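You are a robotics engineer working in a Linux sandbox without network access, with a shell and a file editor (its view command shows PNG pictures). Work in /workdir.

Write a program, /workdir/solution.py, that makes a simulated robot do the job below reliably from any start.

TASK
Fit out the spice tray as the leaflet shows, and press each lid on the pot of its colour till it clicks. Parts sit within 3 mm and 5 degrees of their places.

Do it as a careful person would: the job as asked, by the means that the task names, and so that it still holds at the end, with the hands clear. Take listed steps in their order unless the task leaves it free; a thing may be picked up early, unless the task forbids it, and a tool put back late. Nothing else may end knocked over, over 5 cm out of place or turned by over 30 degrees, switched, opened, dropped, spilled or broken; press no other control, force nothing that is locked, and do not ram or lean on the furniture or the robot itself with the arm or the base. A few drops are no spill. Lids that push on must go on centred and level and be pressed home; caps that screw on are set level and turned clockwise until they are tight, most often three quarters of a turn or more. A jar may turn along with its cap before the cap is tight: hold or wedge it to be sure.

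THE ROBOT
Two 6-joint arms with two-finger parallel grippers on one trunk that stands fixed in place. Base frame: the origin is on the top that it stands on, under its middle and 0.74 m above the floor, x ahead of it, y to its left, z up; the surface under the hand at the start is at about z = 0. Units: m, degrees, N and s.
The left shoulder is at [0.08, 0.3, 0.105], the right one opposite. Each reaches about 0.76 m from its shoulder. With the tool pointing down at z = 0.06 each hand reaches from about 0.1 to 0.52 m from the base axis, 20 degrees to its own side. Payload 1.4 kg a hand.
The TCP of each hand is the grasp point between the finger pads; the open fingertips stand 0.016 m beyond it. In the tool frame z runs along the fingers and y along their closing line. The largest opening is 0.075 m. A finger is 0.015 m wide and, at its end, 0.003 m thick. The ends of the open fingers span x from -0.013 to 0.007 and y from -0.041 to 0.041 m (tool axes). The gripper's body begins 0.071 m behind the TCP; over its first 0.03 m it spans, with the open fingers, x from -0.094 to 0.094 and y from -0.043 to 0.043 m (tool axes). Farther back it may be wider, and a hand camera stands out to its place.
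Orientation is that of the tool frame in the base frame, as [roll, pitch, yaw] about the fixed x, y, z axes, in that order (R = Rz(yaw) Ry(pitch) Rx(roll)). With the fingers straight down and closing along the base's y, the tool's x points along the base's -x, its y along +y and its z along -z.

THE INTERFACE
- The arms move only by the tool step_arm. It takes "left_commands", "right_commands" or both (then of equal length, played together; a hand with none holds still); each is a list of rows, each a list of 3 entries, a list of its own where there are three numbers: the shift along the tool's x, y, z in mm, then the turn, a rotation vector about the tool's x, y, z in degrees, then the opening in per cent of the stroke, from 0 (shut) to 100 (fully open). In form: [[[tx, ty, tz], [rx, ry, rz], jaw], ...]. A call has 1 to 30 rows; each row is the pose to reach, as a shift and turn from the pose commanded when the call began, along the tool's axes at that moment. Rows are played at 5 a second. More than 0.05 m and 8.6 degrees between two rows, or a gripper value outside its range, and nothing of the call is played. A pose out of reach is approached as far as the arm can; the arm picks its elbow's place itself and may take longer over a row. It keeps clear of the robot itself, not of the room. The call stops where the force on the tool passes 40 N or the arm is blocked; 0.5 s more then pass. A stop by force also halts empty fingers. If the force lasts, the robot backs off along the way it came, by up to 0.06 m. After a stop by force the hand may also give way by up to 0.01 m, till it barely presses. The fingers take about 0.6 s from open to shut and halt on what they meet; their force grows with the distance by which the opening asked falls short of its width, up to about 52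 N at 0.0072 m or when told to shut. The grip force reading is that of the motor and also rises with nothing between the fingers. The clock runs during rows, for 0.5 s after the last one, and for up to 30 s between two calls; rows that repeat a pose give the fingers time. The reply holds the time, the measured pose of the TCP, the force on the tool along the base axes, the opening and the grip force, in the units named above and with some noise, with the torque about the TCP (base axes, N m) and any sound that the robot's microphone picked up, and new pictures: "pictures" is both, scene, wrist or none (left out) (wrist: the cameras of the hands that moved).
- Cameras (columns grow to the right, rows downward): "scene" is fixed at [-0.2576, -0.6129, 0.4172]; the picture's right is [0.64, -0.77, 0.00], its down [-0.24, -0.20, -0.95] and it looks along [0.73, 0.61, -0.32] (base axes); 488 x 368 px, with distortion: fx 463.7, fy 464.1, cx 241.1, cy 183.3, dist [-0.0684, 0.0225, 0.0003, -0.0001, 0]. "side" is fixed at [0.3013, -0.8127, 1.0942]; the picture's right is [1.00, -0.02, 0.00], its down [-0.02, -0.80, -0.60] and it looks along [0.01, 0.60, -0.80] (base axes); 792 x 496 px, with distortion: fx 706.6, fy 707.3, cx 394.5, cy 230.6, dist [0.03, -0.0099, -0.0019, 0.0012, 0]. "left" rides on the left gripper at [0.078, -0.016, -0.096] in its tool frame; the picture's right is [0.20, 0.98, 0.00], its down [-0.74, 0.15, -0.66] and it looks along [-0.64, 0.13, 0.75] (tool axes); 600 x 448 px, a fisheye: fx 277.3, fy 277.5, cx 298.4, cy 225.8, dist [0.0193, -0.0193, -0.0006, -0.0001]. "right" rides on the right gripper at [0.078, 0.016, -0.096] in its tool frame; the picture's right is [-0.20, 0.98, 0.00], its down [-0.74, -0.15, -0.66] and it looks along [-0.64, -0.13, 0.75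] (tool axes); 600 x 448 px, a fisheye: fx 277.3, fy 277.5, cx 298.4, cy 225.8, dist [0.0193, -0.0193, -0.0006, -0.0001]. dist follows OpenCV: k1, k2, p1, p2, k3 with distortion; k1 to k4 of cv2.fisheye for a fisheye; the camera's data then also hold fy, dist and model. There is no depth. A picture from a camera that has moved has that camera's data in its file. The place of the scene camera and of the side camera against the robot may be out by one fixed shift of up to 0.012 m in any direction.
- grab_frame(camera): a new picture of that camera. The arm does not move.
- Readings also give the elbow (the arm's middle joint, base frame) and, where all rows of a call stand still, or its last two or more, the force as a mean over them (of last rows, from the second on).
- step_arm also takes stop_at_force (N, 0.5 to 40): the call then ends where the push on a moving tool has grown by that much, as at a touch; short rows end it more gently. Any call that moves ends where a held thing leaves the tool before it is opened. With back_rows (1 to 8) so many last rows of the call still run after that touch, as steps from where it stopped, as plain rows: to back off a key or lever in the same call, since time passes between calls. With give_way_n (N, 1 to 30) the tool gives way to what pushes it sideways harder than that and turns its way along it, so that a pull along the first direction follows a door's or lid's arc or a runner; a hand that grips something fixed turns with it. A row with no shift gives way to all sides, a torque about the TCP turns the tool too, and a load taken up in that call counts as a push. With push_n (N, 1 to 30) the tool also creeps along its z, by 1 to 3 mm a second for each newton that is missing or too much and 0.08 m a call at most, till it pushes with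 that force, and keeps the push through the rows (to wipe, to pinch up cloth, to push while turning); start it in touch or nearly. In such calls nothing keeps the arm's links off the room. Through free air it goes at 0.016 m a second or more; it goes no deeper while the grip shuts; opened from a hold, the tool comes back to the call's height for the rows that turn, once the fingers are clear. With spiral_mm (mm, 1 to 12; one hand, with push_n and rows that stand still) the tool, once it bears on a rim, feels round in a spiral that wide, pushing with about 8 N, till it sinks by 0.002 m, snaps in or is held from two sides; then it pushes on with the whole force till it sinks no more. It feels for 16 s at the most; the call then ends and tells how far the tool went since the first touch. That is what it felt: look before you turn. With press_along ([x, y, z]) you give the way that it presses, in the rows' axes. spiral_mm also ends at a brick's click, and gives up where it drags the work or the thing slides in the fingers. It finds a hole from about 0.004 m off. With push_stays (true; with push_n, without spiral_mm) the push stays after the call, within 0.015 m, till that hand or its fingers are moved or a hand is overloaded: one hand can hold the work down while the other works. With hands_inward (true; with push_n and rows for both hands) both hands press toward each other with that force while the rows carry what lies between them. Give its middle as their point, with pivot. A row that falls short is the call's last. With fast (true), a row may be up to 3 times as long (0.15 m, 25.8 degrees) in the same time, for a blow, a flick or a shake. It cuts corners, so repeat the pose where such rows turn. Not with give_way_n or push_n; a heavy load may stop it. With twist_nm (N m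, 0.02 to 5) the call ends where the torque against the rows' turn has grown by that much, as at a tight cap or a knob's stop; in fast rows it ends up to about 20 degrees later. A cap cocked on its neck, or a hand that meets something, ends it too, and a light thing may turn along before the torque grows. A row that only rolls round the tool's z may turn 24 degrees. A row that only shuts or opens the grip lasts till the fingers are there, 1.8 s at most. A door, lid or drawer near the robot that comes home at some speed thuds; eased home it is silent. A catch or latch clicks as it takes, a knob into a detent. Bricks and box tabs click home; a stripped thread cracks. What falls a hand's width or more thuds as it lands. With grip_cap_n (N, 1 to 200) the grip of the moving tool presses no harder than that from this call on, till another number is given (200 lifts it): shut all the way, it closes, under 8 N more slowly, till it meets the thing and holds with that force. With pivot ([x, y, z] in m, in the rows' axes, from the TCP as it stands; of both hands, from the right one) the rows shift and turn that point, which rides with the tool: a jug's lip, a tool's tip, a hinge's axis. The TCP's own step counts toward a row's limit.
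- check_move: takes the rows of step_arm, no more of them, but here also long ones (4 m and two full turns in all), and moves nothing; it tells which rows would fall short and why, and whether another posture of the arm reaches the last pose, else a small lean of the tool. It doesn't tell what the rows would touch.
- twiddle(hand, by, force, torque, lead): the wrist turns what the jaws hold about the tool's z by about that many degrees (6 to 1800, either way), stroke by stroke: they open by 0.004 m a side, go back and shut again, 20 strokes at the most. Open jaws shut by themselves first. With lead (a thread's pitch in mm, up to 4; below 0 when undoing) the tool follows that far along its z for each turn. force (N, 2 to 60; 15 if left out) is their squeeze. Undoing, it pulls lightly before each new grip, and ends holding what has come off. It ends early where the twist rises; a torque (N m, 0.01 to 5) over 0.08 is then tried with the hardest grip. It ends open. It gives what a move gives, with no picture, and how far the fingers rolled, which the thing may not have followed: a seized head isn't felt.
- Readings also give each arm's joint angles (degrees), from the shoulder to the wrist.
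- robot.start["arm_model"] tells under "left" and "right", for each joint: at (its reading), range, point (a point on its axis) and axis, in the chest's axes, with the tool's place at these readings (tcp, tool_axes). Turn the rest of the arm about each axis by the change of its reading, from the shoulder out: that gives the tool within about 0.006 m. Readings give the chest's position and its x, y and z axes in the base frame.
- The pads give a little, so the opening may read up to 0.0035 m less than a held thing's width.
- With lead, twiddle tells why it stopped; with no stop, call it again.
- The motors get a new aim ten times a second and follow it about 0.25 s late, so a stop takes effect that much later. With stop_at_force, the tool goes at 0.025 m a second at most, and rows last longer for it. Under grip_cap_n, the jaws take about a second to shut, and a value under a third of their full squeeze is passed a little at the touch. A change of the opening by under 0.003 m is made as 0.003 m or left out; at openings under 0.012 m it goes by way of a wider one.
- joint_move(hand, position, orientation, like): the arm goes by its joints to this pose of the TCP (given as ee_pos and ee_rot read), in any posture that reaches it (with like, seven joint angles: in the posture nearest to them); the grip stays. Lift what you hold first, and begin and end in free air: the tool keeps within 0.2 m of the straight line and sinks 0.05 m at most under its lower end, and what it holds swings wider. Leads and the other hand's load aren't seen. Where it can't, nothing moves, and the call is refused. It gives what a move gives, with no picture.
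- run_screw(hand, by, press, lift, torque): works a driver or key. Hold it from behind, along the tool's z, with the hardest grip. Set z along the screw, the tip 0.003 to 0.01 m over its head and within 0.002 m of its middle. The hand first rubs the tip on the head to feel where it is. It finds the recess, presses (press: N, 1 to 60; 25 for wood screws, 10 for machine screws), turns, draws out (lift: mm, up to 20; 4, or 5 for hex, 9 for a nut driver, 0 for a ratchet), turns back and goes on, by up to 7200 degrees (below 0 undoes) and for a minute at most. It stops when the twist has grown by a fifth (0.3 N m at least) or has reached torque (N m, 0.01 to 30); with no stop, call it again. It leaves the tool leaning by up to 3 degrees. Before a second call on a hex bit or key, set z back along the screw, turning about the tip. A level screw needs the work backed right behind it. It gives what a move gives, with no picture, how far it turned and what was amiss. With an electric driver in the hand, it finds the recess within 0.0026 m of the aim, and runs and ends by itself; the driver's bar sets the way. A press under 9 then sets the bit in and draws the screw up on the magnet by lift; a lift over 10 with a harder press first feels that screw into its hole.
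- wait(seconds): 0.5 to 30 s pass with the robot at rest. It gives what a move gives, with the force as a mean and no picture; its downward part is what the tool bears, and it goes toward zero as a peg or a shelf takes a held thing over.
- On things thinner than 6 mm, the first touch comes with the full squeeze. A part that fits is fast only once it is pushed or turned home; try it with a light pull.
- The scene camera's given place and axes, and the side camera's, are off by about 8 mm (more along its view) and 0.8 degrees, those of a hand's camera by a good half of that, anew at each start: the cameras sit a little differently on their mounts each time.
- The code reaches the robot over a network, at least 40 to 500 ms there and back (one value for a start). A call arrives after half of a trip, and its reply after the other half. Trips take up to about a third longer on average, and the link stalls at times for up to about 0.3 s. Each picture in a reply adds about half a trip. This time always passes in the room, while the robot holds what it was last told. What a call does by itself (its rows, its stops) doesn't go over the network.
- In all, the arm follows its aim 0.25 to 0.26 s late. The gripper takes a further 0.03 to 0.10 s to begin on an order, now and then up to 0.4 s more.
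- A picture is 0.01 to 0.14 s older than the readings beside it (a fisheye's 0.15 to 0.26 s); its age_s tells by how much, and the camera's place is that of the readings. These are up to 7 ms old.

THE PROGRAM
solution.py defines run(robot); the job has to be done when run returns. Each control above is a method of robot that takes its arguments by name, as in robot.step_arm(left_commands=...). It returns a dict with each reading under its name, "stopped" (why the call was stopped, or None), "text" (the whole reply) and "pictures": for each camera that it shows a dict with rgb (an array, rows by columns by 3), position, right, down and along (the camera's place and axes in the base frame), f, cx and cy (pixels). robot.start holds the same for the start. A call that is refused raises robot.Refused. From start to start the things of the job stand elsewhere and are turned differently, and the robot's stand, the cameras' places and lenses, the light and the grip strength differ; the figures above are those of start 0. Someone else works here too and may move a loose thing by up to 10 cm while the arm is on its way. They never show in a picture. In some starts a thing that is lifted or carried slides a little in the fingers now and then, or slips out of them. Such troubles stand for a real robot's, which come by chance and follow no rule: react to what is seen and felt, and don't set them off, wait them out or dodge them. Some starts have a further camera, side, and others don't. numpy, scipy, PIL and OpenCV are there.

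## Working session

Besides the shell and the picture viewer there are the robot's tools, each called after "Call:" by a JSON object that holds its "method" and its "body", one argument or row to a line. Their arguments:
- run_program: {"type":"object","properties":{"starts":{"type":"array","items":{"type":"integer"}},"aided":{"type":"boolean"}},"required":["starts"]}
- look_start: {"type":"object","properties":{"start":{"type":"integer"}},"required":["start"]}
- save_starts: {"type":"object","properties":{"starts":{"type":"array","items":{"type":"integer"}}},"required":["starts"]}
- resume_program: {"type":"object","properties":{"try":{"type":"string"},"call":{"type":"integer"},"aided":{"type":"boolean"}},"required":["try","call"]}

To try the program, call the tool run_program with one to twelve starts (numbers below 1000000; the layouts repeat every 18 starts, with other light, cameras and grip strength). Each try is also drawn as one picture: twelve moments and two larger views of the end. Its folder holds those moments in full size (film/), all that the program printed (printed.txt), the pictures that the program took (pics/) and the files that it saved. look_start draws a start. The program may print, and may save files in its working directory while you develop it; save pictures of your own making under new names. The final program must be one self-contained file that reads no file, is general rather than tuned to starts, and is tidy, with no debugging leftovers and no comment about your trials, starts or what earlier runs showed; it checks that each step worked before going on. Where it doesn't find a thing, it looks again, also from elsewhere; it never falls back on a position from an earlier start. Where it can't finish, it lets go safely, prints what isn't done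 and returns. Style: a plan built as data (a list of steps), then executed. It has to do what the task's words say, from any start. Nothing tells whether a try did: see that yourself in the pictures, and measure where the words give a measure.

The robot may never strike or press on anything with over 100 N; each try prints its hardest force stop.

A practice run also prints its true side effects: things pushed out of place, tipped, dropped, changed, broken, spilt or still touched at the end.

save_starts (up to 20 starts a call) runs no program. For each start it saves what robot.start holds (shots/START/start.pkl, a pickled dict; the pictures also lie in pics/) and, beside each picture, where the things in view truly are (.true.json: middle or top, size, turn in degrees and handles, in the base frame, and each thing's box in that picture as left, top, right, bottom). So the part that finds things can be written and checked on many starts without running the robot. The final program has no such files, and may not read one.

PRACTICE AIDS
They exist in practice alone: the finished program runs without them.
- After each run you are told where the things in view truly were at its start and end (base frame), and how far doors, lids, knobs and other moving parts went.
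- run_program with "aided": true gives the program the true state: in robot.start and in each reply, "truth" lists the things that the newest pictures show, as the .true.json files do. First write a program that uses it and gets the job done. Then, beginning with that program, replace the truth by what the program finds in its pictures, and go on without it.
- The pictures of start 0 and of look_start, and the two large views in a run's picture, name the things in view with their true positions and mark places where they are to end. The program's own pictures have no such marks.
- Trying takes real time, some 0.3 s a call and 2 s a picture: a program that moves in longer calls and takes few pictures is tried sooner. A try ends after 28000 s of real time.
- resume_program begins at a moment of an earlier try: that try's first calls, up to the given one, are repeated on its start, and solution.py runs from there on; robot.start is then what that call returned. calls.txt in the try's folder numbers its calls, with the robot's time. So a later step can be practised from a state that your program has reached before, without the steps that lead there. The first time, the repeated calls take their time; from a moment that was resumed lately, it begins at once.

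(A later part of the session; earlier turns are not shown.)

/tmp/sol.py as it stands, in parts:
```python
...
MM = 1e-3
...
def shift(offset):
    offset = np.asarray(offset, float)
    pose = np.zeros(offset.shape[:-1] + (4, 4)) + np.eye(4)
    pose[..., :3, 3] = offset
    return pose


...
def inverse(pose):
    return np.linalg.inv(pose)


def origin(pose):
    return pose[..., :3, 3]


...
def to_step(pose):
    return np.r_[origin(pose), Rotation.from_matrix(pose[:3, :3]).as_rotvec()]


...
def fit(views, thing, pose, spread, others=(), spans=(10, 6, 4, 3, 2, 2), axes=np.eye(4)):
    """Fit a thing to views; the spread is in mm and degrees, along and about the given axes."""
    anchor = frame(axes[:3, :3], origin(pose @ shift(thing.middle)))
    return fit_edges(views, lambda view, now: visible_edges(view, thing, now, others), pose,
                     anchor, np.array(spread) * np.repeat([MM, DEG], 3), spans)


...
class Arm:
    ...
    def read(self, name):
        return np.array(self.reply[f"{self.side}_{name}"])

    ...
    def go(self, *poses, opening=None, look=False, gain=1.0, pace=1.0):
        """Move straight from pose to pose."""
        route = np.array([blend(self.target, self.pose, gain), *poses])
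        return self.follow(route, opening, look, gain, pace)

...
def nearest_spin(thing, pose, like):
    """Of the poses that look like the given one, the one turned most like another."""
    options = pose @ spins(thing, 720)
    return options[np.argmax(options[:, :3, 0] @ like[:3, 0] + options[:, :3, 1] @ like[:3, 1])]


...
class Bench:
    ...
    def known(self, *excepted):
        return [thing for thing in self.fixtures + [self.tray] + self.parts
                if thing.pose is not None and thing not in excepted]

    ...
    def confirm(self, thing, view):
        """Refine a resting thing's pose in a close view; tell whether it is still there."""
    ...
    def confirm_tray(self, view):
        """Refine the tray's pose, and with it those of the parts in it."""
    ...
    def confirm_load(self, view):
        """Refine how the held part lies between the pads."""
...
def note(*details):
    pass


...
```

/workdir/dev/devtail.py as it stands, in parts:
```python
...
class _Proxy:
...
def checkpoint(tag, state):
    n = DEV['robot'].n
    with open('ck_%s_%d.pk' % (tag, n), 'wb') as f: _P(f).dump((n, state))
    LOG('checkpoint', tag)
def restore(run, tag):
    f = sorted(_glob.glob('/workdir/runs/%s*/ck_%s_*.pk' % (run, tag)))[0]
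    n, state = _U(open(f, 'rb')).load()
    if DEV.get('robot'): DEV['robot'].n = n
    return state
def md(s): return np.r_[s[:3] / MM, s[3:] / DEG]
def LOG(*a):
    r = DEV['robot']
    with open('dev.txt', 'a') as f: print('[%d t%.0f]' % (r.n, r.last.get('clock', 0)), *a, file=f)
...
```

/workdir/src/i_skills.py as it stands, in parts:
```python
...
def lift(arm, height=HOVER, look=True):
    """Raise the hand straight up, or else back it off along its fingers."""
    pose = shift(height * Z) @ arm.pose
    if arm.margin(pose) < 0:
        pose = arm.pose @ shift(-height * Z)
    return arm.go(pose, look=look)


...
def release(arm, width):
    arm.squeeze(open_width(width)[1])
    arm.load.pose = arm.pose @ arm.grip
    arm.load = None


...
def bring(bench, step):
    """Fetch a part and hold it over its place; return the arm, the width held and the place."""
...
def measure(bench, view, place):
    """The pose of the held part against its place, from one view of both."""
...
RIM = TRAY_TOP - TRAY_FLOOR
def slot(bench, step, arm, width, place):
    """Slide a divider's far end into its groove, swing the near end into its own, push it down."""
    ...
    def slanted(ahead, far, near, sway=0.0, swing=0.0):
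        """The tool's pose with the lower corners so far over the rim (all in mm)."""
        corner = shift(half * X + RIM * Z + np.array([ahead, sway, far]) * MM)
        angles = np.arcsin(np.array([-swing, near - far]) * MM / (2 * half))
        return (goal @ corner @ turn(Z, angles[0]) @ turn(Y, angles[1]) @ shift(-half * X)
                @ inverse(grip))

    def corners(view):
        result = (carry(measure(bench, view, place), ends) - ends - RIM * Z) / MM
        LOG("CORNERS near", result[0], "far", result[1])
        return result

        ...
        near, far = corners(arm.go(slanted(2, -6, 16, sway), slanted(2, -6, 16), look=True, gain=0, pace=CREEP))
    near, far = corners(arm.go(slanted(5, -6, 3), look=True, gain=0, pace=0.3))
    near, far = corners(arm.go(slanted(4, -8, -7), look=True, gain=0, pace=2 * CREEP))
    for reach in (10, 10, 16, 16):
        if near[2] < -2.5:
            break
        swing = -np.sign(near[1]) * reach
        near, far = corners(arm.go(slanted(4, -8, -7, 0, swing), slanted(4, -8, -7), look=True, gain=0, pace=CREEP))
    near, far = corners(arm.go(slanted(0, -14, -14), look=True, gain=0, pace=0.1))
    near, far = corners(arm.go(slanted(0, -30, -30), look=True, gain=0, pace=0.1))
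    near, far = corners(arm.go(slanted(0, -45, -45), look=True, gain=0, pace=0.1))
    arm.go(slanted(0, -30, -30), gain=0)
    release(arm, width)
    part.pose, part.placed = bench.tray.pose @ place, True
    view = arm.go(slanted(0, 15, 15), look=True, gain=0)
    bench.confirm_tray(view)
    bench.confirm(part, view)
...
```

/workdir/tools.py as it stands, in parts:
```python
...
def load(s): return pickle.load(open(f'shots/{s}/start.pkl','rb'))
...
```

```bash
cd /workdir && cat build.py dev/devtail.py dev/x_a.py dev/x_h.py dev/off.py tools.py
```

```text
import sys,glob
def source(): return ''.join(open(f).read() for f in sorted(glob.glob('/workdir/src/*.py'))).rstrip()+'\n'
if __name__=='__main__':
    s=source(); open('/workdir/dev/sol.py','w').write(s)
    if len(sys.argv)>1:
        s+=open('/workdir/dev/devtail.py').read()+open(sys.argv[1]).read()
    open('/workdir/solution.py','w').write(s); print(s.count('\n'),'lines')


# ======== development only ========
import pickle as _pickle, time as _time, os as _os, types as _types, glob as _glob
np.set_printoptions(precision=2, suppress=True, linewidth=200)
class _Proxy:
    def __init__(s, robot):
        s._r = robot; s.start = robot.start; s.Refused = robot.Refused; s.n = 0
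        s.f = open('log.pk', 'wb'); _pickle.dump(('start', {}, robot.start), s.f)
        s.last = robot.start; DEV['robot'] = s
    def __getattr__(s, name):
        def call(**kw):
            r = getattr(s._r, name)(**kw); s.n += 1; s.last = r
            _pickle.dump((name, kw, r), s.f); s.f.flush()
            if r.get('truth'): TRUTH.update({(t['name'] if t['name'] != 'short divider' else t['name'] + str(i)): t for i, t in enumerate(r['truth'])})
            return r
        return call
TRUTH = {}; DEV = {}
class _P(_pickle.Pickler):
    def persistent_id(s, o):
        if isinstance(o, _Proxy): return ('robot',)
        if isinstance(o, (type, _types.FunctionType)) and globals().get(o.__name__) is o: return ('g', o.__name__)
        if isinstance(o, View): return ('none',)
        if isinstance(o, dict) and 'pictures' in o and 'clock' in o and o['pictures']: return ('v', {k: v for k, v in o.items() if k != 'pictures'})
class _U(_pickle.Unpickler):
    def persistent_load(s, p): return DEV.get('robot') if p[0] == 'robot' else globals()[p[1]] if p[0] == 'g' else p[1] if p[0] == 'v' else None
def checkpoint(tag, state):
    n = DEV['robot'].n
    with open('ck_%s_%d.pk' % (tag, n), 'wb') as f: _P(f).dump((n, state))
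    LOG('checkpoint', tag)
def restore(run, tag):
    f = sorted(_glob.glob('/workdir/runs/%s*/ck_%s_*.pk' % (run, tag)))[0]
    n, state = _U(open(f, 'rb')).load()
    if DEV.get('robot'): DEV['robot'].n = n
    return state
def md(s): return np.r_[s[:3] / MM, s[3:] / DEG]
def LOG(*a):
    r = DEV['robot']
    with open('dev.txt', 'a') as f: print('[%d t%.0f]' % (r.n, r.last.get('clock', 0)), *a, file=f)
def overlay(v, items, scale=2, box=None, g=.75):
    a = (255 * (np.clip(v.image, 0, 255) / 255) ** g).astype(np.uint8); x0, y0, x1, y1 = box or (0, 0, 600, 448)
    x0 = max(0, x0); y0 = max(0, y0)
    a = cv2.resize(a[y0:y1, x0:x1], None, fx=scale, fy=scale, interpolation=cv2.INTER_CUBIC)
    for th, pose, oth in items:
        p, _, _ = visible_edges(v, th, pose, oth)
        for u in v.project(carry(inverse(v.pose) @ pose, p)) if len(p) else ():
            c = (int(round((u[0] - x0 + .5) * scale - .5)), int(round((u[1] - y0 + .5) * scale - .5))); cv2.circle(a, c, 1 if scale > 2 else 0, (0, 255, 255), -1)
    return a
def note(what, thing, view, pose, *scores):
    if 'robot' not in DEV: return
    before = view.tool @ view.arm.grip if what == 'load' else thing.pose
    anchor = frame(view.tool[:3, :3] if what == 'load' else np.eye(3), origin(before @ shift(thing.middle)))
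    LOG(what, thing.name, view.arm.side[0], 'moved', md(to_step(inverse(anchor) @ pose @ inverse(before) @ anchor)).round(1), 'z %.1f tilt %.1f' % (pose[2, 3] / MM, tilt_of(pose) / DEG), np.array(scores))
    with open('fits.pk', 'ab') as f: _pickle.dump((DEV['robot'].n, what, thing.name, view.arm.side, view.pose, view.tool, before, pose, scores), f)
def run(robot):
    robot=_Proxy(robot); bench,plan=restore('017','s1')
    for a in bench.arms: a.chain=Chain(_pickle.load(open('/workdir/shots/0/start.pkl','rb')),a.side)
    for k in range(1,3):
        checkpoint('s%d'%k,(bench,plan))
        arm,width,place=bring(bench,plan[k])
        checkpoint('h%d'%k,(bench,plan,arm,width,place))
        slot(bench,plan[k],arm,width,place)
    checkpoint('s3',(bench,plan))
def rep(bench,arm,place,tag,look=True):
    r=arm.reply
    LOG(tag,'stopped',r['stopped'],'F',arm.read('contact_force'),'T',arm.read('ft_torque'),'rel by readings',md(to_step(inverse(bench.tray.pose@place)@arm.pose@arm.grip)),[l for l in r['text'].split('\n') if not l.startswith(('left','right','clock','chest'))][:4])
    if look:
        v=View(arm,arm.robot.grab_frame(camera=arm.side)['pictures'][arm.side]); bench.confirm_load(v); bench.confirm_tray(v)
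        LOG('  rel',md(to_step(inverse(bench.tray.pose@place)@arm.load.pose)))
def nudge(arm,frame_,steps,**kw):
    P=arm.pose; arm.play([shift(rotate(frame_,np.array(s[:3])*MM))@P for s in steps],**kw)
def relgo(bench,arm,place,rel,tag=''):
    t=bench.tray.pose@place@from_step(np.array(rel,float)*np.repeat([MM,DEG],3))@inverse(arm.grip)
    v=arm.go(t,look=True); bench.confirm_load(v); bench.confirm_tray(v)
    r=md(to_step(inverse(bench.tray.pose@place)@arm.load.pose)); LOG('REL',tag,rel,r,'F',arm.read('contact_force'),'tray',origin(bench.tray.pose)[:2]/MM); return r
def push(bench,arm,place,step,tag=''):
    G=bench.tray.pose@place; A=frame(G[:3,:3],arm.load.centre); m=A@from_step(np.array(step,float)*np.repeat([MM,DEG],3))@inverse(A)
    v=arm.go(m@arm.pose,look=True); bench.confirm_load(v); bench.confirm_tray(v)
    r=md(to_step(inverse(bench.tray.pose@place)@arm.load.pose)); LOG('PUSH',tag,step,r,'F',arm.read('contact_force'),'tray',origin(bench.tray.pose)/MM,'%.2f'%(heading(bench.tray.pose[:3,0])/DEG)); return r
"""offline helpers"""
import sys,os; sys.path[:0]=['/workdir','/workdir/dev']; os.chdir('/workdir')
import build; _t='/tmp/sol%d.py'%os.getpid(); open(_t,'w').write(build.source()); os.replace(_t,'/tmp/sol.py'); sys.path.insert(0,'/tmp')
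from sol import *
import sol
from tools import *
np.set_printoptions(precision=2,suppress=True,linewidth=180)
class Fake:
    def __init__(s,start): s.start=start
def setup(run,cal=True):
    L=plog(run); rb=Fake(L[0][2]); arms={h:Arm(rb,h) for h in ('left','right')}
    for h,a in arms.items():
        if cal and not calibrate_camera(a,rb.start['pictures'][h]): print('finger fit failed',run,h)
    return L,arms
def view_at(L,arms,i,h=None):
    r=L[i][2]; h=h or [k for k in r['pictures'] if k in arms][0]; arms[h].reply=r; return View(arms[h],r['pictures'][h])
def all_views(L,arms): return [view_at(L,arms,i,h) for i in range(1,len(L)) for h in arms if h in (L[i][2].get('pictures') or {})]
def make(t):
    n=t['name'].split()
    if n[-1]=='tray': th=make_tray()
    elif n[-1]=='divider': th=make_divider(t['name'])
    elif n[-1]=='pot': th=make_pot(n[0])
    elif n[-1]=='lid': th=make_lid(n[0])
    else: return None
    th.pose=shift(t['centre'])@turn(Z,t['yaw']*DEG)@shift(-th.middle); th.t=t; return th
def overlay(v,items,scale=2,box=None,g=.75):
    a=(255*(np.clip(v.image,0,255)/255)**g).astype(np.uint8); x0,y0,x1,y1=box or (0,0,600,448)
    x0=max(0,x0);y0=max(0,y0)
    a=cv2.resize(a[y0:y1,x0:x1],None,fx=scale,fy=scale,interpolation=cv2.INTER_CUBIC)
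    for th,pose in items:
        p,_,_=visible_edges(v,th,pose,[])
        for u in v.project(carry(inverse(v.pose)@pose,p)):
            c=(int(round((u[0]-x0+.5)*scale-.5)),int(round((u[1]-y0+.5)*scale-.5))); cv2.circle(a,c,1 if scale>2 else 0,(0,255,255),-1)
    return a
def around(v,th,pose,r=60):
    u=v.project(origin(inverse(v.pose)@pose@shift(th.middle))); u=np.clip(u,[r,r],[600-r,448-r]).astype(int); return (u[0]-r,u[1]-r,u[0]+r,u[1]+r)
def mmdeg(s): return np.r_[s[:3]/MM,s[3:]/DEG]
RUNS=['007_start%d'%s for s in (20,21,22,23,24,26,30,31,32,33,34,35)]
_g=sol.__dict__; exec(open('/workdir/dev/devtail.py').read(),_g)
restore=_g['restore']; md=_g['md']; overlay2=_g['overlay']
def fits(run):
    f=open(glob.glob(f'/workdir/runs/{run}*/fits.pk')[0],'rb'); L=[]
    while True:
        try: L.append(pickle.load(f))
        except Exception: return L
def thing_named(n):
    w=n.split(); return make_tray() if n=='tray' else make_divider(n) if w[-1]=='divider' else make_pot(w[0]) if w[-1]=='pot' else make_lid(w[0])
def show_fits(run,calls,scale=2,box=None,cols=2,base=0,out='pics/m.png'):
    """overlay of the logged fits at these calls"""
    L=plog(run); F=fits(run); ims=[]
    ck=sorted(glob.glob(f'/workdir/runs/{run}*/ck_*'))
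    bench=_g['_U'](open(ck[0],'rb')).load()[1][0]
    for n in calls:
        fs=[f for f in F if f[0]==n]; r=L[n-base][2]; side=[k for k in r['pictures'] if k in('left','right')][0]
        arm=[a for a in bench.arms if a.side==side][0]; arm.reply=r; arm.load=None; v=View(arm,r['pictures'][side]); items=[]
        for f in fs:
            th=thing_named(f[2]); th.pose=v.pose@inverse(f[4])@f[7]
            if f[1]=='load': arm.load=th
            items.append(th)
        im=overlay2(v,[(t,t.pose,[o for o in items if o is not t]) for t in items],scale,box)
        cv2.putText(im,str(n),(5,18),0,.6,(255,255,0),2); ims.append(im)
    mosaic(ims,cols,out)
def logged(run,base,sel=None):
    """(view, thing at logged pose in view's world, what, n) of logged fits"""
    L=plog(run); ck=sorted(glob.glob(f'/workdir/runs/{run}*/ck_*')); bench=_g['_U'](open(ck[0],'rb')).load()[1][0]; last=None
    for f in fits(run):
        if sel and not sel(f): continue
        if last!=f[0]:
            i=f[0]-base; r=L[i][2]; arm=[a for a in bench.arms if a.side==f[3]][0]; arm.reply=r if 'clock' in r and f[3]+'_ee_pos' in r else L[i-1][2]; v=View(arm,r['pictures'][f[3]]); last=f[0]
        th=thing_named(f[2]); th.pose=v.pose@inverse(f[4])@f[7]; arm.load=th if f[1]=='load' else None
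        yield v,th,f[1],f[0]
import pickle, json, numpy as np, cv2, glob, os
from PIL import Image
def load(s): return pickle.load(open(f'shots/{s}/start.pkl','rb'))
def truth(s):
    d={}
    for f in glob.glob(f'shots/{s}/pics/*.true.json'):
        for t in json.load(open(f))['things']:
            d[(t['name'],tuple(t['centre']))]=t
    return list(d.values())
def mosaic(ims,cols,out,scale=1):
    h=max(i.shape[0] for i in ims); w=max(i.shape[1] for i in ims)
    rows=(len(ims)+cols-1)//cols
    M=np.zeros((rows*h,cols*w,3),np.uint8)
    for k,i in enumerate(ims):
        M[k//cols*h:k//cols*h+i.shape[0],k%cols*w:k%cols*w+i.shape[1]]=i
    if scale!=1: M=cv2.resize(M,None,fx=scale,fy=scale,interpolation=cv2.INTER_AREA if scale<1 else cv2.INTER_CUBIC)
    Image.fromarray(M).save(out)
def log(run):
    f=glob.glob(f'/workdir/runs/{run}*/log.pkl')[0]
    return pickle.load(open(f,'rb'))
def bright(a,g=0.6): return (255*(a/255.)**g).astype(np.uint8)
def crop(a,box,s):
    x0,y0,x1,y1=box; return cv2.resize(a[y0:y1,x0:x1],None,fx=s,fy=s,interpolation=cv2.INTER_CUBIC)
def plog(run):
    f=open(glob.glob(f'/workdir/runs/{run}*/log.pk')[0],'rb'); L=[]
    while True:
        try: L.append(pickle.load(f))
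        except Exception: return L
```

View /workdir/start0/pics/000_side.png

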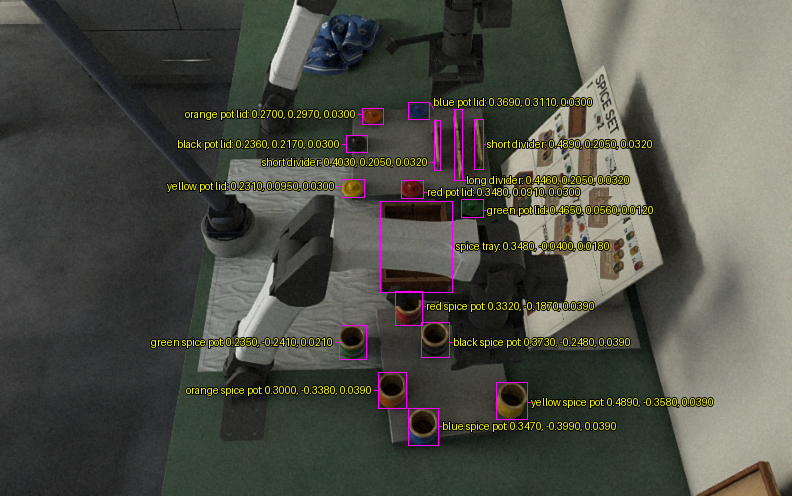

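```bash
cd /workdir && cat runs/018_start0/dev.txt | cut -c1-200; ls runs/018_start0; cat runs/017_start0/dev.txt | grep -E "CORNERS|SEATED" | cut -c1-200
```

```text
[35 t92] checkpoint s1
[35 t92] plan short divider ('left', np.float64(2.6))
[36 t95] confirm short divider l moved [-2.   3.6 -0.4 -0.   0.2 -0.1] z 19.4 tilt 0.6 [0.89 0.43]
[37 t96] confirm short divider l moved [-0.2 -1.4 -0.5 -0.1 -0.3 -0.5] z 18.9 tilt 0.5 [0.86 0.49]
[39 t98] grasp miss [-0.35  0.   -0.4   0.    0.    0.  ] width 0.0032 51.4
[40 t100] load short divider l moved [-1.8 -0.1  4.4  0.   1.  -0. ] z 47.3 tilt 1.1 [0.89]
[41 t104] tray tray l moved [ 1.3  0.7  1.   0.2 -0.1 -0.1] z 1.3 tilt 0.3 [0.86]
[41 t104] load short divider l moved [ 1.3  0.1  0.5 -0.   1.7  0. ] z 51.3 tilt 1.5 [0.98]
[41 t104] measure [-0.77 -0.92 41.96 -0.31  1.7   0.24] F [-0.6  0.4 -0.2]
[41 t104] checkpoint h1
[42 t106] tray tray l moved [ 0.1  1.  -0.5  0.   0.1  0.1] z 0.8 tilt 0.2 [0.86]
[42 t106] load short divider l moved [ 0.4  0.  -0.2  0.  -0.8  0. ] z 42.6 tilt 9.4 [0.87]
[42 t106] measure [-8.21 -2.49 33.84 -0.01  9.54  0.2 ] F [ 0.5 -0.9  0.3]
[42 t106] CORNERS near [-7.42 -2.69 15.37] far [-9.01 -2.28 -3.7 ]
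[43 t109] tray tray l moved [ 1.   0.7 -0.4  0.1 -0.1  0.1] z 0.3 tilt 0.3 [0.85]
[43 t109] load short divider l moved [-0.1  0.   0.1 -0.  -0.3  0. ] z 45.1 tilt 11.5 [0.9]
[43 t109] measure [-4.02 -1.29 36.82 -0.   11.79 -0.48] F [-2.3  0.1  1. ]
[43 t109] CORNERS near [-2.81 -0.81 20.56] far [-5.24 -1.76 -2.93]
[44 t114] tray tray l moved [-1.  -0.5 -0.1 -0.   0.   0.1] z 0.3 tilt 0.3 [0.85]
[44 t114] load short divider l moved [ 0.1 -0.   0.3  0.   0.8 -0. ] z 43.2 tilt 12.2 [0.86]
[44 t114] measure [-0.59  0.9  34.87 -0.06 12.53 -0.49] F [-1.   1.3  0.7]
[44 t114] CORNERS near [ 0.78  1.4  19.35] far [-1.96  0.4  -5.61]
[45 t116] tray tray l moved [ 1.2 -0.2  0.8 -0.1 -0.1  0.2] z 1.1 tilt 0.4 [0.86]
[45 t116] load short divider l moved [ 0.1  0.  -0.5  0.  -0.   0. ] z 32.7 tilt 6.4 [0.9]
[45 t116] measure [-1.66  1.08 23.56  0.55  6.74 -0.95] F [-0.1 -1.1  0.8]
[45 t116] CORNERS near [-1.26  2.    2.31] far [ -2.07   0.16 -11.19]
[46 t119] tray tray l moved [-0.5 -0.9  0.   0.1  0.  -0.1] z 1.1 tilt 0.3 [0.83]
[46 t119] load short divider l moved [-0. -0. -0.  0.  0.  0.] z 34.7 tilt 2.3 [0.91]
[46 t119] measure [-0.99  0.76 25.53 -0.21  2.64 -1.04] F [0.6 0.6 3.4]
[46 t119] CORNERS near [-0.92  1.81  0.17] far [-1.06 -0.29 -5.12]
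[48 t130] tray tray l moved [ 1.4  0.4  0.4 -0.2  0.1  1.2] z 1.6 tilt 0.3 [0.83]
[48 t130] load short divider l moved [-0.3  0.  -0.5 -0.  -1.3 -0. ] z 28.4 tilt 0.2 [0.93]
[48 t130] measure [-0.3  -0.32 18.75  0.01  0.27 -0.59] F [-0.6 -0.9 -0.7]
[48 t130] CORNERS near [-0.29  0.28 -8.98] far [-0.3  -0.92 -9.52]
[49 t132] tray tray l moved [-1.  -1.2 -0.4  0.1  0.  -0.2] z 1.2 tilt 0.2 [0.81]
[49 t132] load short divider l moved [-0.2 -0.  -0.   0.  -0.   0. ] z 26.9 tilt 1.2 [0.91]
[49 t132] measure [-0.08 -0.42 17.61 -0.9  -0.33 -0.61] F [ 1.4 -0.7  0.8]
[49 t132] CORNERS near [ -0.07   0.19 -10.73] far [ -0.08  -1.03 -10.06]
[50 t134] tray tray l moved [-0.3  0.1  0.2 -0.   0.  -0.1] z 1.4 tilt 0.2 [0.86]
[50 t134] load short divider l moved [ 0.  0.  0. -0. -0.  0.] z 14.1 tilt 1.5 [0.]
calls.txt
ck_h1_41.pk
ck_s1_35.pk
dev.txt
film
film.png
fits.pk
log.pk
pics
printed.txt
solution.py
[26 t76] CORNERS near [-8.91  1.3  17.11] far [-10.34   1.19  -5.02]
[27 t78] CORNERS near [ 0.38 -0.   14.29] far [-1.24 -0.27 -9.16]
[28 t80] CORNERS near [-0.5  -0.69  1.11] far [ -1.22  -0.13 -14.62]
[29 t82] CORNERS near [-0.81 -0.1  -9.51] far [ -1.02  -0.36 -17.89]
[30 t84] CORNERS near [ -1.18   0.31 -17.64] far [ -1.23  -0.16 -21.9 ]
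[31 t86] CORNERS near [ -0.23   0.23 -26.23] far [ -0.27  -0.32 -29.47]
[32 t88] CORNERS near [  0.39   0.51 -26.65] far [  0.33  -0.23 -31.09]
[35 t92] SEATED [-0.67 -0.63  0.64 -1.15 -0.13 -0.21]
```

```bash
cd /workdir && python - <<'E'
s=open('src/i_skills.py').read()
i=s.index('    near, far = corners(arm.go(slanted(0, -14, -14)')
s=s[:i]+'''    arm.go(slanted(0, -14, -14), slanted(0, -30, -30), gain=0, pace=0.1)
    for depth in (-45, -55, -65):
        bench.confirm_tray(arm.go(slanted(0, depth, depth), look=True, gain=0, pace=0.1))
        height = (inverse(bench.tray.pose @ place) @ arm.pose @ arm.grip)[2, 3]
        LOG("DEPTH", depth, height / MM, arm.read("contact_force"))
        if height < 2 * MM:
            break
        arm.go(*[slanted(ahead, depth, depth, sway) for ahead, sway in ((8, 0), (0, 8), (-8, 0), (0, -8), (0, 0))],
               gain=0, pace=0.2)
    arm.go(slanted(0, -30, -30), gain=0)
    release(arm, width)
    part.pose, part.placed = bench.tray.pose @ place, True
    view = arm.go(slanted(0, 15, 15), look=True, gain=0)
    bench.confirm_tray(view)
    bench.confirm(part, view)
    LOG("SEATED", md(to_step(inverse(bench.tray.pose @ place) @ part.pose)))


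# ---------------------------------------------------------------- pots

def steer(bench, arm, place, height, gain=1.0, pace=0.3):
    """Move the held part to a height over its place; return its miss as the camera shows it."""
    pose = bench.tray.pose @ place @ shift(height * Z) @ inverse(arm.grip)
    return to_step(measure(bench, arm.go(pose, look=True, gain=gain, pace=pace), place))


def stand(bench, step, arm, width, place):
    """Lower a pot into the middle of its cell."""
    part = step.part
    steer(bench, arm, place, RIM + 3 * MM)
    steer(bench, arm, place, 12 * MM)
    steer(bench, arm, place, 4 * MM)
    steer(bench, arm, place, -3 * MM)
    release(arm, width)
    part.placed = True
    view = lift(arm, 25 * MM)
    bench.confirm_tray(view)
    bench.confirm(part, view)
    LOG("STOOD", md(to_step(inverse(bench.tray.pose @ place) @ part.pose)), origin(inverse(bench.tray.pose) @ part.pose) / MM)
'''
open('src/i_skills.py','w').write(s)
E
cat > dev/x_a.py <<'E'
def run(robot):
    robot=_Proxy(robot); bench,plan,arm,width,place=restore('018','h1')
    slot(bench,plan[1],arm,width,place)
    for k in range(2,9):
        checkpoint('s%d'%k,(bench,plan))
        arm,width,place=bring(bench,plan[k])
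        checkpoint('h%d'%k,(bench,plan,arm,width,place))
        (slot if k<3 else stand)(bench,plan[k],arm,width,place)
    checkpoint('s9',(bench,plan))
E
python build.py dev/x_a.py
```

```text
1562 lines
```

Call:
{"method": "resume_program", "body": {
  "try": "018_start0",
  "call": 41
}}

```text
start 0: the program ran to its end; ended at 353 s after 112 calls; force stops 0; side effects: none; picture: runs/019_start0/film.png
truly, at the start (base frame, m): spice tray middle [0.348, -0.04, 0.018], turned -90.0 degrees; long divider middle [0.446, 0.205, 0.032], turned -90.0 degrees; short divider middle [0.403, 0.205, 0.032], turned -90.0 degrees; short divider middle [0.489, 0.205, 0.032], turned -90.0 degrees; red spice pot middle [0.332, -0.187, 0.039], turned 176.0 degrees; yellow spice pot middle [0.489, -0.358, 0.039], turned 177.0 degrees; green spice pot middle [0.235, -0.241, 0.021], turned 114.0 degrees; blue spice pot middle [0.347, -0.399, 0.039], turned 8.0 degrees; orange spice pot middle [0.3, -0.338, 0.039], turned 162.0 degrees; black spice pot middle [0.373, -0.248, 0.039], turned -83.0 degrees; red pot lid middle [0.348, 0.091, 0.03], turned 81.0 degrees; yellow pot lid middle [0.231, 0.095, 0.03], turned 169.0 degrees; green pot lid middle [0.465, 0.056, 0.012], turned -142.0 degrees; blue pot lid middle [0.369, 0.311, 0.03], turned -132.0 degrees; orange pot lid middle [0.27, 0.297, 0.03], turned -104.0 degrees; black pot lid middle [0.236, 0.217, 0.03], turned 63.0 degrees
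truly, at the end (base frame, m): spice tray middle [0.352, -0.04, 0.018], turned -90.0 degrees; long divider middle [0.352, -0.04, 0.022], turned -90.0 degrees; short divider middle [0.352, -0.068, 0.022], turned 0.0 degrees; short divider middle [0.352, -0.012, 0.022], turned 0.0 degrees; red spice pot middle [0.381, 0.016, 0.029], turned -142.0 degrees; yellow spice pot middle [0.382, -0.039, 0.029], turned -111.0 degrees; green spice pot middle [0.382, -0.096, 0.029], turned 125.0 degrees; blue spice pot middle [0.324, 0.016, 0.029], turned 67.0 degrees; orange spice pot middle [0.323, -0.04, 0.029], turned -53.0 degrees; black spice pot middle [0.327, -0.095, 0.029], turned -74.0 degrees; red pot lid middle [0.348, 0.091, 0.03], turned 81.0 degrees; yellow pot lid middle [0.231, 0.095, 0.03], turned 169.0 degrees; green pot lid middle [0.465, 0.056, 0.012], turned -142.0 degrees; blue pot lid middle [0.369, 0.311, 0.03], turned -132.0 degrees; orange pot lid middle [0.27, 0.297, 0.03], turned -104.0 degrees; black pot lid middle [0.236, 0.217, 0.03], turned 63.0 degrees
```

```bash
cd /workdir && cat runs/019_start0/dev.txt | grep -vE "^\S+ \S+ (tray|load)" | cut -c1-170
```

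```text
[42 t106] measure [-7.41 -3.37 37.18 -0.15  8.81  0.22] F [ 1.4 -0.3 -0.5]
[42 t106] CORNERS near [-6.73 -3.59 17.99] far [-8.09 -3.16  0.36]
[43 t109] measure [-4.44 -0.45 34.4   0.12 12.56 -0.76] F [-2.3  0.4  0.4]
[43 t109] CORNERS near [-3.06  0.3  18.9 ] far [-5.82 -1.19 -6.1 ]
[44 t114] measure [-1.24  1.08 32.73 -0.07 13.24 -0.67] F [-1.4  1.1 -1. ]
[44 t114] CORNERS near [ 0.3   1.75 17.9 ] far [-2.77  0.4  -8.45]
[45 t119] measure [-1.79  0.34 28.72  0.29 12.81 -0.51] F [ 0.1 -0.4  0.2]
[45 t119] CORNERS near [-0.36  0.81 13.46] far [ -3.22  -0.13 -12.03]
[47 t127] measure [-1.26  1.29 32.29  0.18 13.38 -1.43] F [-0.7  0.9 -0.1]
[47 t127] CORNERS near [ 0.32  2.69 17.59] far [-2.84 -0.12 -9.02]
[49 t135] measure [-1.22  1.44 32.33  0.29 13.19 -1.69] F [-1.9  1.5  0.1]
[49 t135] CORNERS near [ 0.32  3.08 17.46] far [-2.76 -0.21 -8.79]
[50 t137] measure [-1.8   1.55 21.52  0.81  7.13 -1.81] F [-0.1  0.1 -0.2]
[50 t137] CORNERS near [-1.32  3.31  0.66] far [ -2.27  -0.2  -13.63]
[51 t140] measure [-0.79  1.38 25.99 -0.1   1.62 -1.94] F [0.3 0.3 3.1]
[51 t140] CORNERS near [-0.73  3.32 -0.38] far [-0.85 -0.57 -3.64]
[53 t151] measure [-0.69 -0.17 15.91  0.01  1.31 -0.67] F [ 0.4 -2.2 -0.3]
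[53 t151] CORNERS near [ -0.67   0.5  -10.77] far [ -0.71  -0.84 -13.41]
[55 t155] DEPTH -45 -0.5336969435638313 [ 0.4 -1.6  7.5]
[58 t159] confirm short divider l moved [ 1.9  0.   0.7 -0.7  0.1  0.2] z 10.0 tilt 0.9 [0.76 0.33]
[58 t159] SEATED [ 1.83 -0.2   0.68 -0.74  0.12  0.16]
[58 t159] checkpoint s2
[58 t159] plan short divider ('left', np.float64(1.8))
[59 t163] confirm short divider l moved [-3.4  2.5 -0.   0.3  0.4 -3.3] z 17.5 tilt 0.6 [0.9  0.55]
[60 t165] confirm short divider l moved [-0.2 -1.5 -0.1  0.1 -0.1 -0.6] z 17.5 tilt 0.5 [0.89 0.59]
[62 t167] grasp miss [-0.17  0.   -0.18  0.    0.24  0.  ] width 0.0032 51.9
[64 t173] measure [-0.64  1.44 40.66 -0.25  1.01 -0.12] F [ 0.9 -0.5  0.7]
[64 t173] checkpoint h2
[65 t175] measure [-7.68 -4.05 35.07  0.09 11.53 -0.01] F [0.  0.9 0. ]
[65 t175] CORNERS near [-6.52 -4.05 18.56] far [-8.84 -4.05 -4.42]
[66 t178] measure [-5.29 -1.83 33.18 -0.11 12.64 -0.4 ] F [-2.1  0.6 -0.2]
[66 t178] CORNERS near [-3.9  -1.41 17.76] far [-6.68 -2.24 -7.4 ]
[67 t183] measure [-1.59 -0.05 33.23 -0.28 13.15 -0.01] F [ 0.2  0.9 -0.1]
[67 t183] CORNERS near [-0.08 -0.01 18.31] far [-3.09 -0.1  -7.85]
[68 t188] measure [-1.49  0.21 32.87 -0.26 13.1  -0.05] F [-1.8  1.  -1.4]
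[68 t188] CORNERS near [ 0.01  0.3  17.91] far [-2.98  0.13 -8.16]
[70 t196] measure [-1.73 -0.57 29.21  0.11 12.09  0.8 ] F [-3.4  1.5 -0.8]
[70 t196] CORNERS near [-0.45 -1.38 13.25] far [ -3.01   0.24 -10.84]
[72 t204] measure [-1.76 -0.54 29.8   0.06 12.41  0.84] F [ 0.  -0.8 -0.5]
[72 t204] CORNERS near [-0.41 -1.39 14.15] far [ -3.11   0.3  -10.56]
[73 t206] measure [-1.75 -0.45 23.4  -0.28  6.9   0.71] F [ 0.8 -0.6  0.2]
[73 t206] CORNERS near [-1.33 -1.14  2.31] far [ -2.17   0.24 -11.5 ]
[74 t209] measure [-1.91  0.02 17.23 -0.37  3.45  0.38] F [ 0.5 -1.1  0.2]
[74 t209] CORNERS near [-1.81 -0.35 -7.31] far [ -2.02   0.39 -14.23]
[76 t213] DEPTH -45 -1.5117949659899723 [ 0.2 -0.5  8.8]
[79 t217] confirm short divider l moved [ 2.  -0.5  0.5 -0.5  0.1 -0.5] z 9.0 tilt 0.5 [0.9  0.39]
[79 t217] SEATED [ 2.02 -0.68  0.54 -0.53  0.13 -0.49]
[79 t217] checkpoint s3
[79 t217] plan green pot ('right', np.float64(0.3))
[81 t224] confirm green pot r moved [ 3.3  2.  -2.  -0.3 -0.  -0. ] z -2.4 tilt 0.3 [0.82 0.64]
[82 t225] confirm green pot r moved [ 0.1  0.8  0.1 -0.3 -0.1 -0. ] z -2.3 tilt 0.7 [0.75 0.58]
[84 t228] grasp miss [ 0.65 -0.    0.71 -0.   -0.01 -0.01] width 0.0425 52.4
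[86 t232] measure [-1.52 -0.53 40.62 -0.43  1.06 -0.49] F [ 0.2 -0.9 -0.2]
[86 t232] checkpoint h3
[87 t234] measure [ 2.41  1.13 31.5   0.06  1.04  0.05] F [ 0.   0.5 -0.5]
[88 t236] measure [ 0.08  0.33 11.49  0.12  0.13  0.07] F [1.7 0.2 0.3]
[89 t237] measure [-0.47 -1.1   5.47 -0.23  0.29 -0.1 ] F [ 0.2 -0.1  0. ]
[90 t238] measure [ 0.49 -0.97  0.35 -0.15 -0.57 -0.09] F [-0.2  0.5  3.4]
[92 t241] confirm green pot r moved [-0.3 -1.4  0.  -0.7  0.9  0.1] z 8.1 tilt 0.2 [0.68 0.27]
[92 t241] STOOD [ 2.08  0.51  0.11  0.43 -1.07 -0.06] [54.52 29.55  8.11]
[92 t241] checkpoint s4
[92 t241] plan yellow pot ('right', np.float64(0.4))
[93 t245] confirm yellow pot r moved [ 2.2  0.7 -1.1 -1.9 -1.4  0.4] z 17.0 tilt 0.9 [0.77 0.58]
[94 t246] confirm yellow pot r moved [ 0.2  0.6  0.1  0.1  0.1 -0. ] z 17.1 tilt 0.7 [0.68 0.58]
[97 t249] grasp miss [-0.77 -0.01  0.14 -0.05 -0.07 -0.3 ] width 0.0425 52.5
[99 t254] measure [-3.53 -0.73 41.07 -0.4   2.12 -0.07] F [-1.6 -0.6 -1. ]
[99 t254] checkpoint h4
[100 t256] measure [-0.95  0.8  27.14  0.19 -0.49  0.37] F [0.6 0.6 0.1]
[101 t257] measure [ 0.76  0.14 18.06 -0.11 -0.34 -0.21] F [-0.7 -0.4 -0.3]
[102 t259] measure [ 1.8  -0.54  4.    0.19 -0.39 -0.19] F [0.3 0.4 0.7]
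[103 t261] measure [ 1.5  -1.46  0.08 -0.06 -0.41 -0.27] F [0.5 0.4 2.7]
[105 t263] confirm yellow pot r moved [ 0.1 -0.5  0.5 -0.4  0.6  0.1] z 9.4 tilt 0.3 [0.72 0.41]
[105 t263] STOOD [ 0.92 -1.37  0.27  0.37  0.2   0.11] [-0.11 29.65  8.27]
[105 t263] checkpoint s5
[105 t263] plan red pot ('right', np.float64(0.3))
[106 t266] confirm red pot r moved [ 0.7 -1.3 -4.  -0.3  0.1  0. ] z 16.5 tilt 0.2 [0.79 0.66]
[107 t268] confirm red pot r moved [ 0.1  0.1 -0.4 -0.3  0.1  0. ] z 16.1 tilt 0.2 [0.74 0.61]
[109 t271] grasp miss [-0.64 -0.01  0.45 -0.03 -0.05 -0.16] width 0.0428 51.5
[111 t275] measure [-2.15  1.35 41.59 -0.35  0.04 -0.24] F [0.  0.6 0.4]
[111 t275] checkpoint h5
[112 t277] measure [ 1.35  0.26 33.93  0.41  0.07  0.41] F [-0.4 -0.2 -0.9]
[113 t279] measure [-0.59  0.54  6.71  0.19 -0.37  0.41] F [0.4 1.2 0.2]
[114 t280] measure [-0.13 -1.21  8.21 -0.2   0.34 -0.07] F [-0.1 -1.3 -0.6]
[115 t282] measure [ 1.16 -1.06 -0.78 -0.3  -1.19 -0.03] F [0.1 0.6 0.9]
[117 t284] confirm red pot r moved [-0.8 -0.8  0.4 -0.4  0.7  0.1] z 9.8 tilt 0.9 [0.71 0.33]
[117 t284] STOOD [ 0.21 -0.98 -0.39  0.15 -0.59  0.2 ] [-55.7   28.95   7.61]
[117 t284] checkpoint s6
[117 t284] plan black pot ('right', np.float64(0.0))
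[118 t288] confirm black pot r moved [-1.2  1.1  1.1 -0.1  0.5  0. ] z 15.0 tilt 0.3 [0.85 0.53]
[119 t289] confirm black pot r moved [ 0.8  1.8  0.9 -0.1 -0.2  0. ] z 15.9 tilt 0.2 [0.81 0.59]
[121 t292] grasp miss [ 0.37 -0.    0.11  0.   -0.01 -0.04] width 0.0428 52.0
[123 t296] measure [ 5.25  0.65 46.32 -0.35 -0.18 -0.16] F [ 0.1 -0.5 -0.7]
[123 t296] checkpoint h6
[124 t297] measure [-1.47 -0.36 28.13 -0.16  0.81 -0.16] F [0.7 0.9 0. ]
[125 t299] measure [-2.96 -0.31 12.5  -0.03  1.1  -0.22] F [0.8 0.9 0.2]
[126 t300] measure [ 0.05 -0.82  5.33  0.07 -0.53 -0.06] F [ 1.2  0.9 -0.5]
[127 t302] measure [ 2.33 -0.25  0.89  0.08 -2.33 -0.13] F [-0.5 -0.2  2.4]
[129 t305] confirm black pot r moved [ 1.2 -0.5 -1.2  0.3  0.6  0.3] z 8.0 tilt 1.9 [0.71 0.17]
[129 t305] STOOD [ 2.47  0.76  0.89  0.18 -2.33 -0.13] [ 54.44 -25.94   8.89]
[129 t305] checkpoint s7
[129 t305] plan orange pot ('right', np.float64(0.6))
[130 t308] confirm orange pot r moved [-1.4  1.7 -0.2 -0.8  0.1  0.2] z 16.5 tilt 1.3 [0.88 0.62]
[131 t309] confirm orange pot r moved [ 0.6  0.5 -0.3 -0.4 -0.1  0.1] z 16.2 tilt 1.5 [0.8  0.59]
[133 t312] grasp miss [ 0.26  0.   -0.94 -0.   -0.26  0.15] width 0.0425 51.8
[135 t319] measure [-5.1  -1.4  41.03  0.38  1.32  0.09] F [ 0.1 -1.1 -0.2]
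[135 t319] checkpoint h7
[136 t321] measure [-0.53  0.89 28.88  0.73 -0.96  0.11] F [0.3 0.1 0. ]
[137 t323] measure [ 2.16 -2.4  14.6  -0.65 -0.71 -0.37] F [ 0.4 -0.5  0.4]
[138 t324] measure [ 0.7   0.74  5.25 -0.23 -0.08 -0.02] F [-0.1  0.2  0. ]
[139 t326] measure [ 1.43  0.25  0.06 -0.16 -1.01 -0.01] F [-0.1 -0.7  1.5]
[141 t328] confirm orange pot r moved [ 0.3 -0.6  0.3 -0.1 -0.7 -0.2] z 9.6 tilt 1.1 [0.83 0.42]
[141 t328] STOOD [ 0.75  0.04  0.36 -0.64 -0.38  0.08] [ -0.55 -28.51   8.36]
[141 t328] checkpoint s8
[141 t328] plan blue pot ('right', np.float64(0.8))
[142 t334] confirm blue pot r moved [-1.   0.1 -1.7 -1.7  0.   0.2] z 16.3 tilt 1.2 [0.83 0.69]
[143 t336] confirm blue pot r moved [ 1.2  0.7 -0.7 -0.3  0.7 -0.2] z 15.6 tilt 1.8 [0.69 0.58]
[145 t338] grasp miss [-0.3   0.01 -0.75  0.04 -0.15  0.21] width 0.0425 51.7
[147 t344] measure [-4.77  5.97 37.5  -0.29  1.4   0.52] F [-1.6 -0.8  0. ]
[147 t344] checkpoint h8
[148 t345] measure [ 0.58 -0.62 27.54 -0.    0.23 -0.2 ] F [ 0.   0.2 -0.1]
[149 t347] measure [-1.98 -0.88 12.51 -0.25 -0.2  -0.23] F [-1.3 -2.1 -1.3]
[150 t349] measure [ 1.91 -0.57  8.64  0.02 -1.42  0.07] F [ 0.2 -0.3  0.5]
[151 t350] measure [-0.34 -0.64 -0.28 -0.19 -0.18 -0.  ] F [ 0.8 -0.4  3.2]
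[153 t353] confirm blue pot r moved [-0.5  0.3  2.2 -0.2  0.2  0. ] z 10.5 tilt 0.4 [0.62 0.27]
[153 t353] STOOD [-0.78 -0.74 -1.83 -0.19  0.12 -0.  ] [-54.93 -28.12   6.17]
[153 t353] checkpoint s9
```

View /workdir/runs/019_start0/film.png

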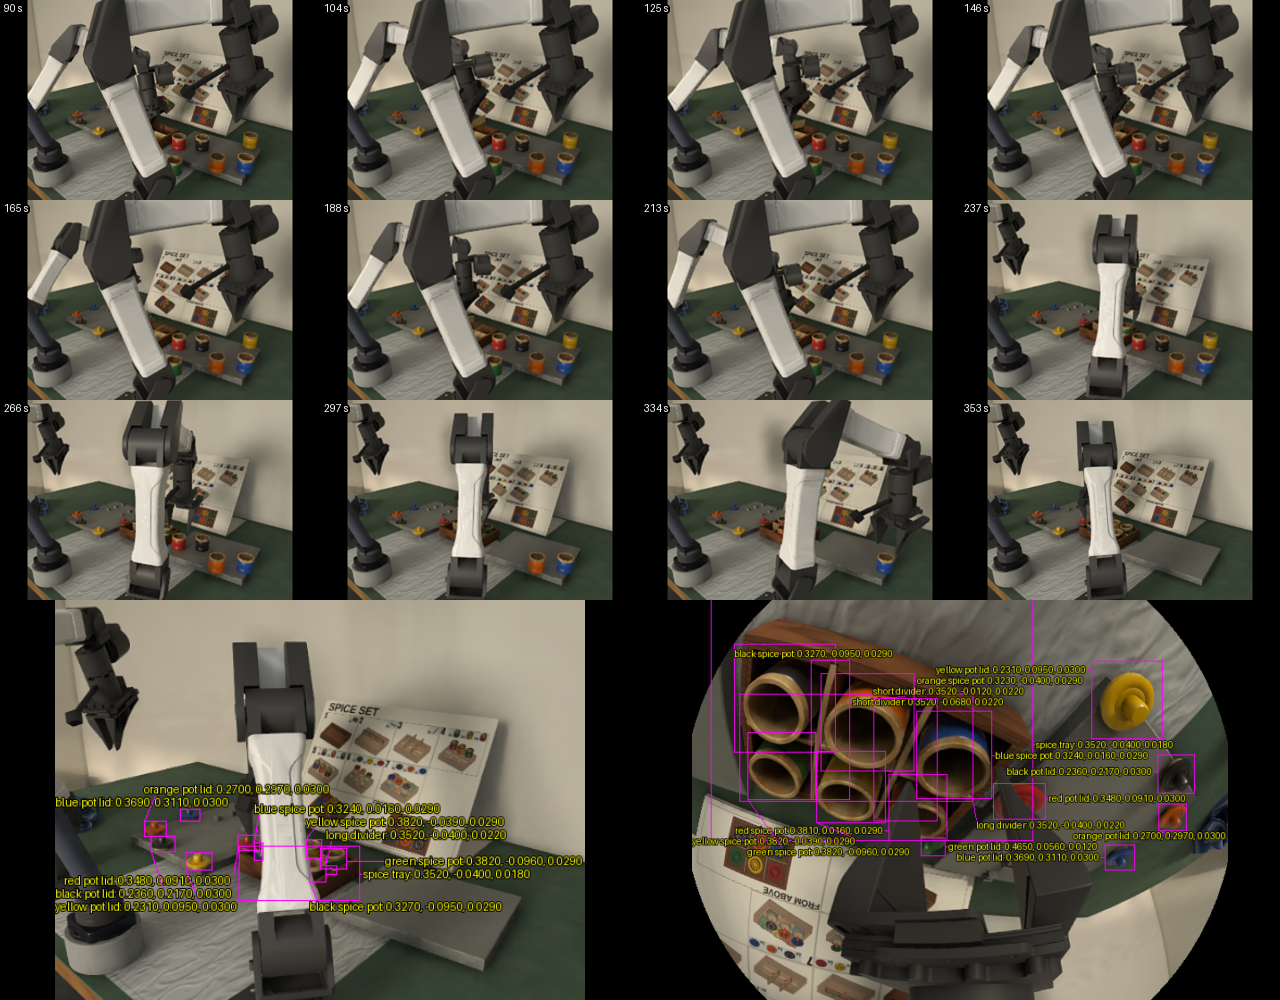

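```bash
cd /workdir && cat > dev/x_a.py <<'E'
def txt(arm): 
    r=arm.reply
    return [l for l in r['text'].split('\n') if not l.startswith(('left','right','clock','chest'))][:4], {k:v for k,v in r.items() if 'sound' in k}
def lidmeasure(bench,arm,pot,view):
    bench.confirm_tray(view); bench.confirm_load(view)
    pose,sup=fit([view],pot,pot.pose,(2,2,0.7,0.3,0.3,0.1),bench.known(pot),(6,4,3,2,2))
    note('pot',pot,view,pose,sup); pot.pose=pose
    m=md(to_step(inverse(nearest_spin(pot,pot.pose,np.eye(4))@shift(36.3*MM*Z))@nearest_spin(arm.load,arm.load.pose,np.eye(4))))
    LOG('LID',m,'F',arm.read('contact_force'),'pot in tray',origin(inverse(bench.tray.pose)@pot.pose)/MM,txt(arm)); return m
def run(robot):
    robot=_Proxy(robot); bench,plan=restore('019','s9')
    for k in range(9,11):
        checkpoint('s%d'%k,(bench,plan))
        arm,width,place=bring(bench,plan[k]); pot=plan[k-6].part; lid=plan[k].part
        checkpoint('h%d'%k,(bench,plan,arm,width,place))
        def tgt(h): return nearest_spin(pot,pot.pose,arm.load.pose)@shift((36.3+h)*MM*Z)@inverse(arm.grip)
        for h in (22,14,9,3):
            m=lidmeasure(bench,arm,pot,arm.go(tgt(h),look=True,pace=.2,gain=1 if h>20 else .7))
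        T=arm.target
        for h in (-8,-20,-35,-50,-65,-80):
            m=lidmeasure(bench,arm,pot,arm.go(shift(h*MM*Z)@T,look=True,pace=.2,gain=0))
            if 'click' in arm.reply['text']: break
        lidmeasure(bench,arm,pot,arm.go(shift(-4*MM*Z)@T,look=True,pace=.5,gain=0))
        release(arm,width); lid.placed=True
        v=lift(arm,25*MM); bench.confirm_tray(v); bench.confirm(lid,v); LOG('END',origin(inverse(bench.tray.pose)@lid.pose)/MM)
E
python build.py dev/x_a.py
```

```text
1578 lines
```

Call:
{"method": "resume_program", "body": {
  "try": "019_start0",
  "call": 112
}}

```text
start 0: the program crashed; ended at 278 s after 1 calls; force stops 0; side effects: spice red is still touched; picture: runs/020_start0/film.png
truly, at the start (base frame, m): spice tray middle [0.348, -0.04, 0.018], turned -90.0 degrees; long divider middle [0.446, 0.205, 0.032], turned -90.0 degrees; short divider middle [0.403, 0.205, 0.032], turned -90.0 degrees; short divider middle [0.489, 0.205, 0.032], turned -90.0 degrees; red spice pot middle [0.332, -0.187, 0.039], turned 176.0 degrees; yellow spice pot middle [0.489, -0.358, 0.039], turned 177.0 degrees; green spice pot middle [0.235, -0.241, 0.021], turned 114.0 degrees; blue spice pot middle [0.347, -0.399, 0.039], turned 8.0 degrees; orange spice pot middle [0.3, -0.338, 0.039], turned 162.0 degrees; black spice pot middle [0.373, -0.248, 0.039], turned -83.0 degrees; red pot lid middle [0.348, 0.091, 0.03], turned 81.0 degrees; yellow pot lid middle [0.231, 0.095, 0.03], turned 169.0 degrees; green pot lid middle [0.465, 0.056, 0.012], turned -142.0 degrees; blue pot lid middle [0.369, 0.311, 0.03], turned -132.0 degrees; orange pot lid middle [0.27, 0.297, 0.03], turned -104.0 degrees; black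 pot lid middle [0.236, 0.217, 0.03], turned 63.0 degrees
truly, at the end (base frame, m): spice tray middle [0.352, -0.04, 0.018], turned -90.0 degrees; long divider middle [0.352, -0.04, 0.022], turned -90.0 degrees; short divider middle [0.353, -0.068, 0.022], turned 0.0 degrees; short divider middle [0.352, -0.012, 0.022], turned 0.0 degrees; red spice pot middle [0.421, 0.054, 0.117], turned -138.0 degrees; yellow spice pot middle [0.382, -0.039, 0.029], turned -111.0 degrees; green spice pot middle [0.382, -0.096, 0.029], turned 125.0 degrees; blue spice pot middle [0.347, -0.399, 0.039], turned 8.0 degrees; orange spice pot middle [0.3, -0.338, 0.039], turned 162.0 degrees; black spice pot middle [0.373, -0.248, 0.039], turned -83.0 degrees; red pot lid middle [0.348, 0.091, 0.03], turned 81.0 degrees; yellow pot lid middle [0.231, 0.095, 0.03], turned 169.0 degrees; green pot lid middle [0.465, 0.056, 0.012], turned -142.0 degrees; blue pot lid middle [0.369, 0.311, 0.03], turned -132.0 degrees; orange pot lid middle [0.27, 0.297, 0.03], turned -104.0 degrees; black pot lid middle [0.236, 0.217, 0.03], turned 63.0 degrees
Traceback (most recent call last):
  File "solution.py", line 1567, in run
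    arm,width,place=bring(bench,plan[k]); pot=plan[k-6].part; lid=plan[k].part
                    ~~~~~^^^^^^^^^^^^^^^
  File "solution.py", line 1382, in bring
    arm, width = fetch(bench, step)
                 ~~~~~^^^^^^^^^^^^^
  File "solution.py", line 1365, in fetch
    return take(bench, part, grasp), grasp.width
           ~~~~^^^^^^^^^^^^^^^^^^^^
  File "solution.py", line 1325, in take
    raise Setback(f"the {part.name} is not where it was")
<run_path>.Setback: the green lid is not where it was
```

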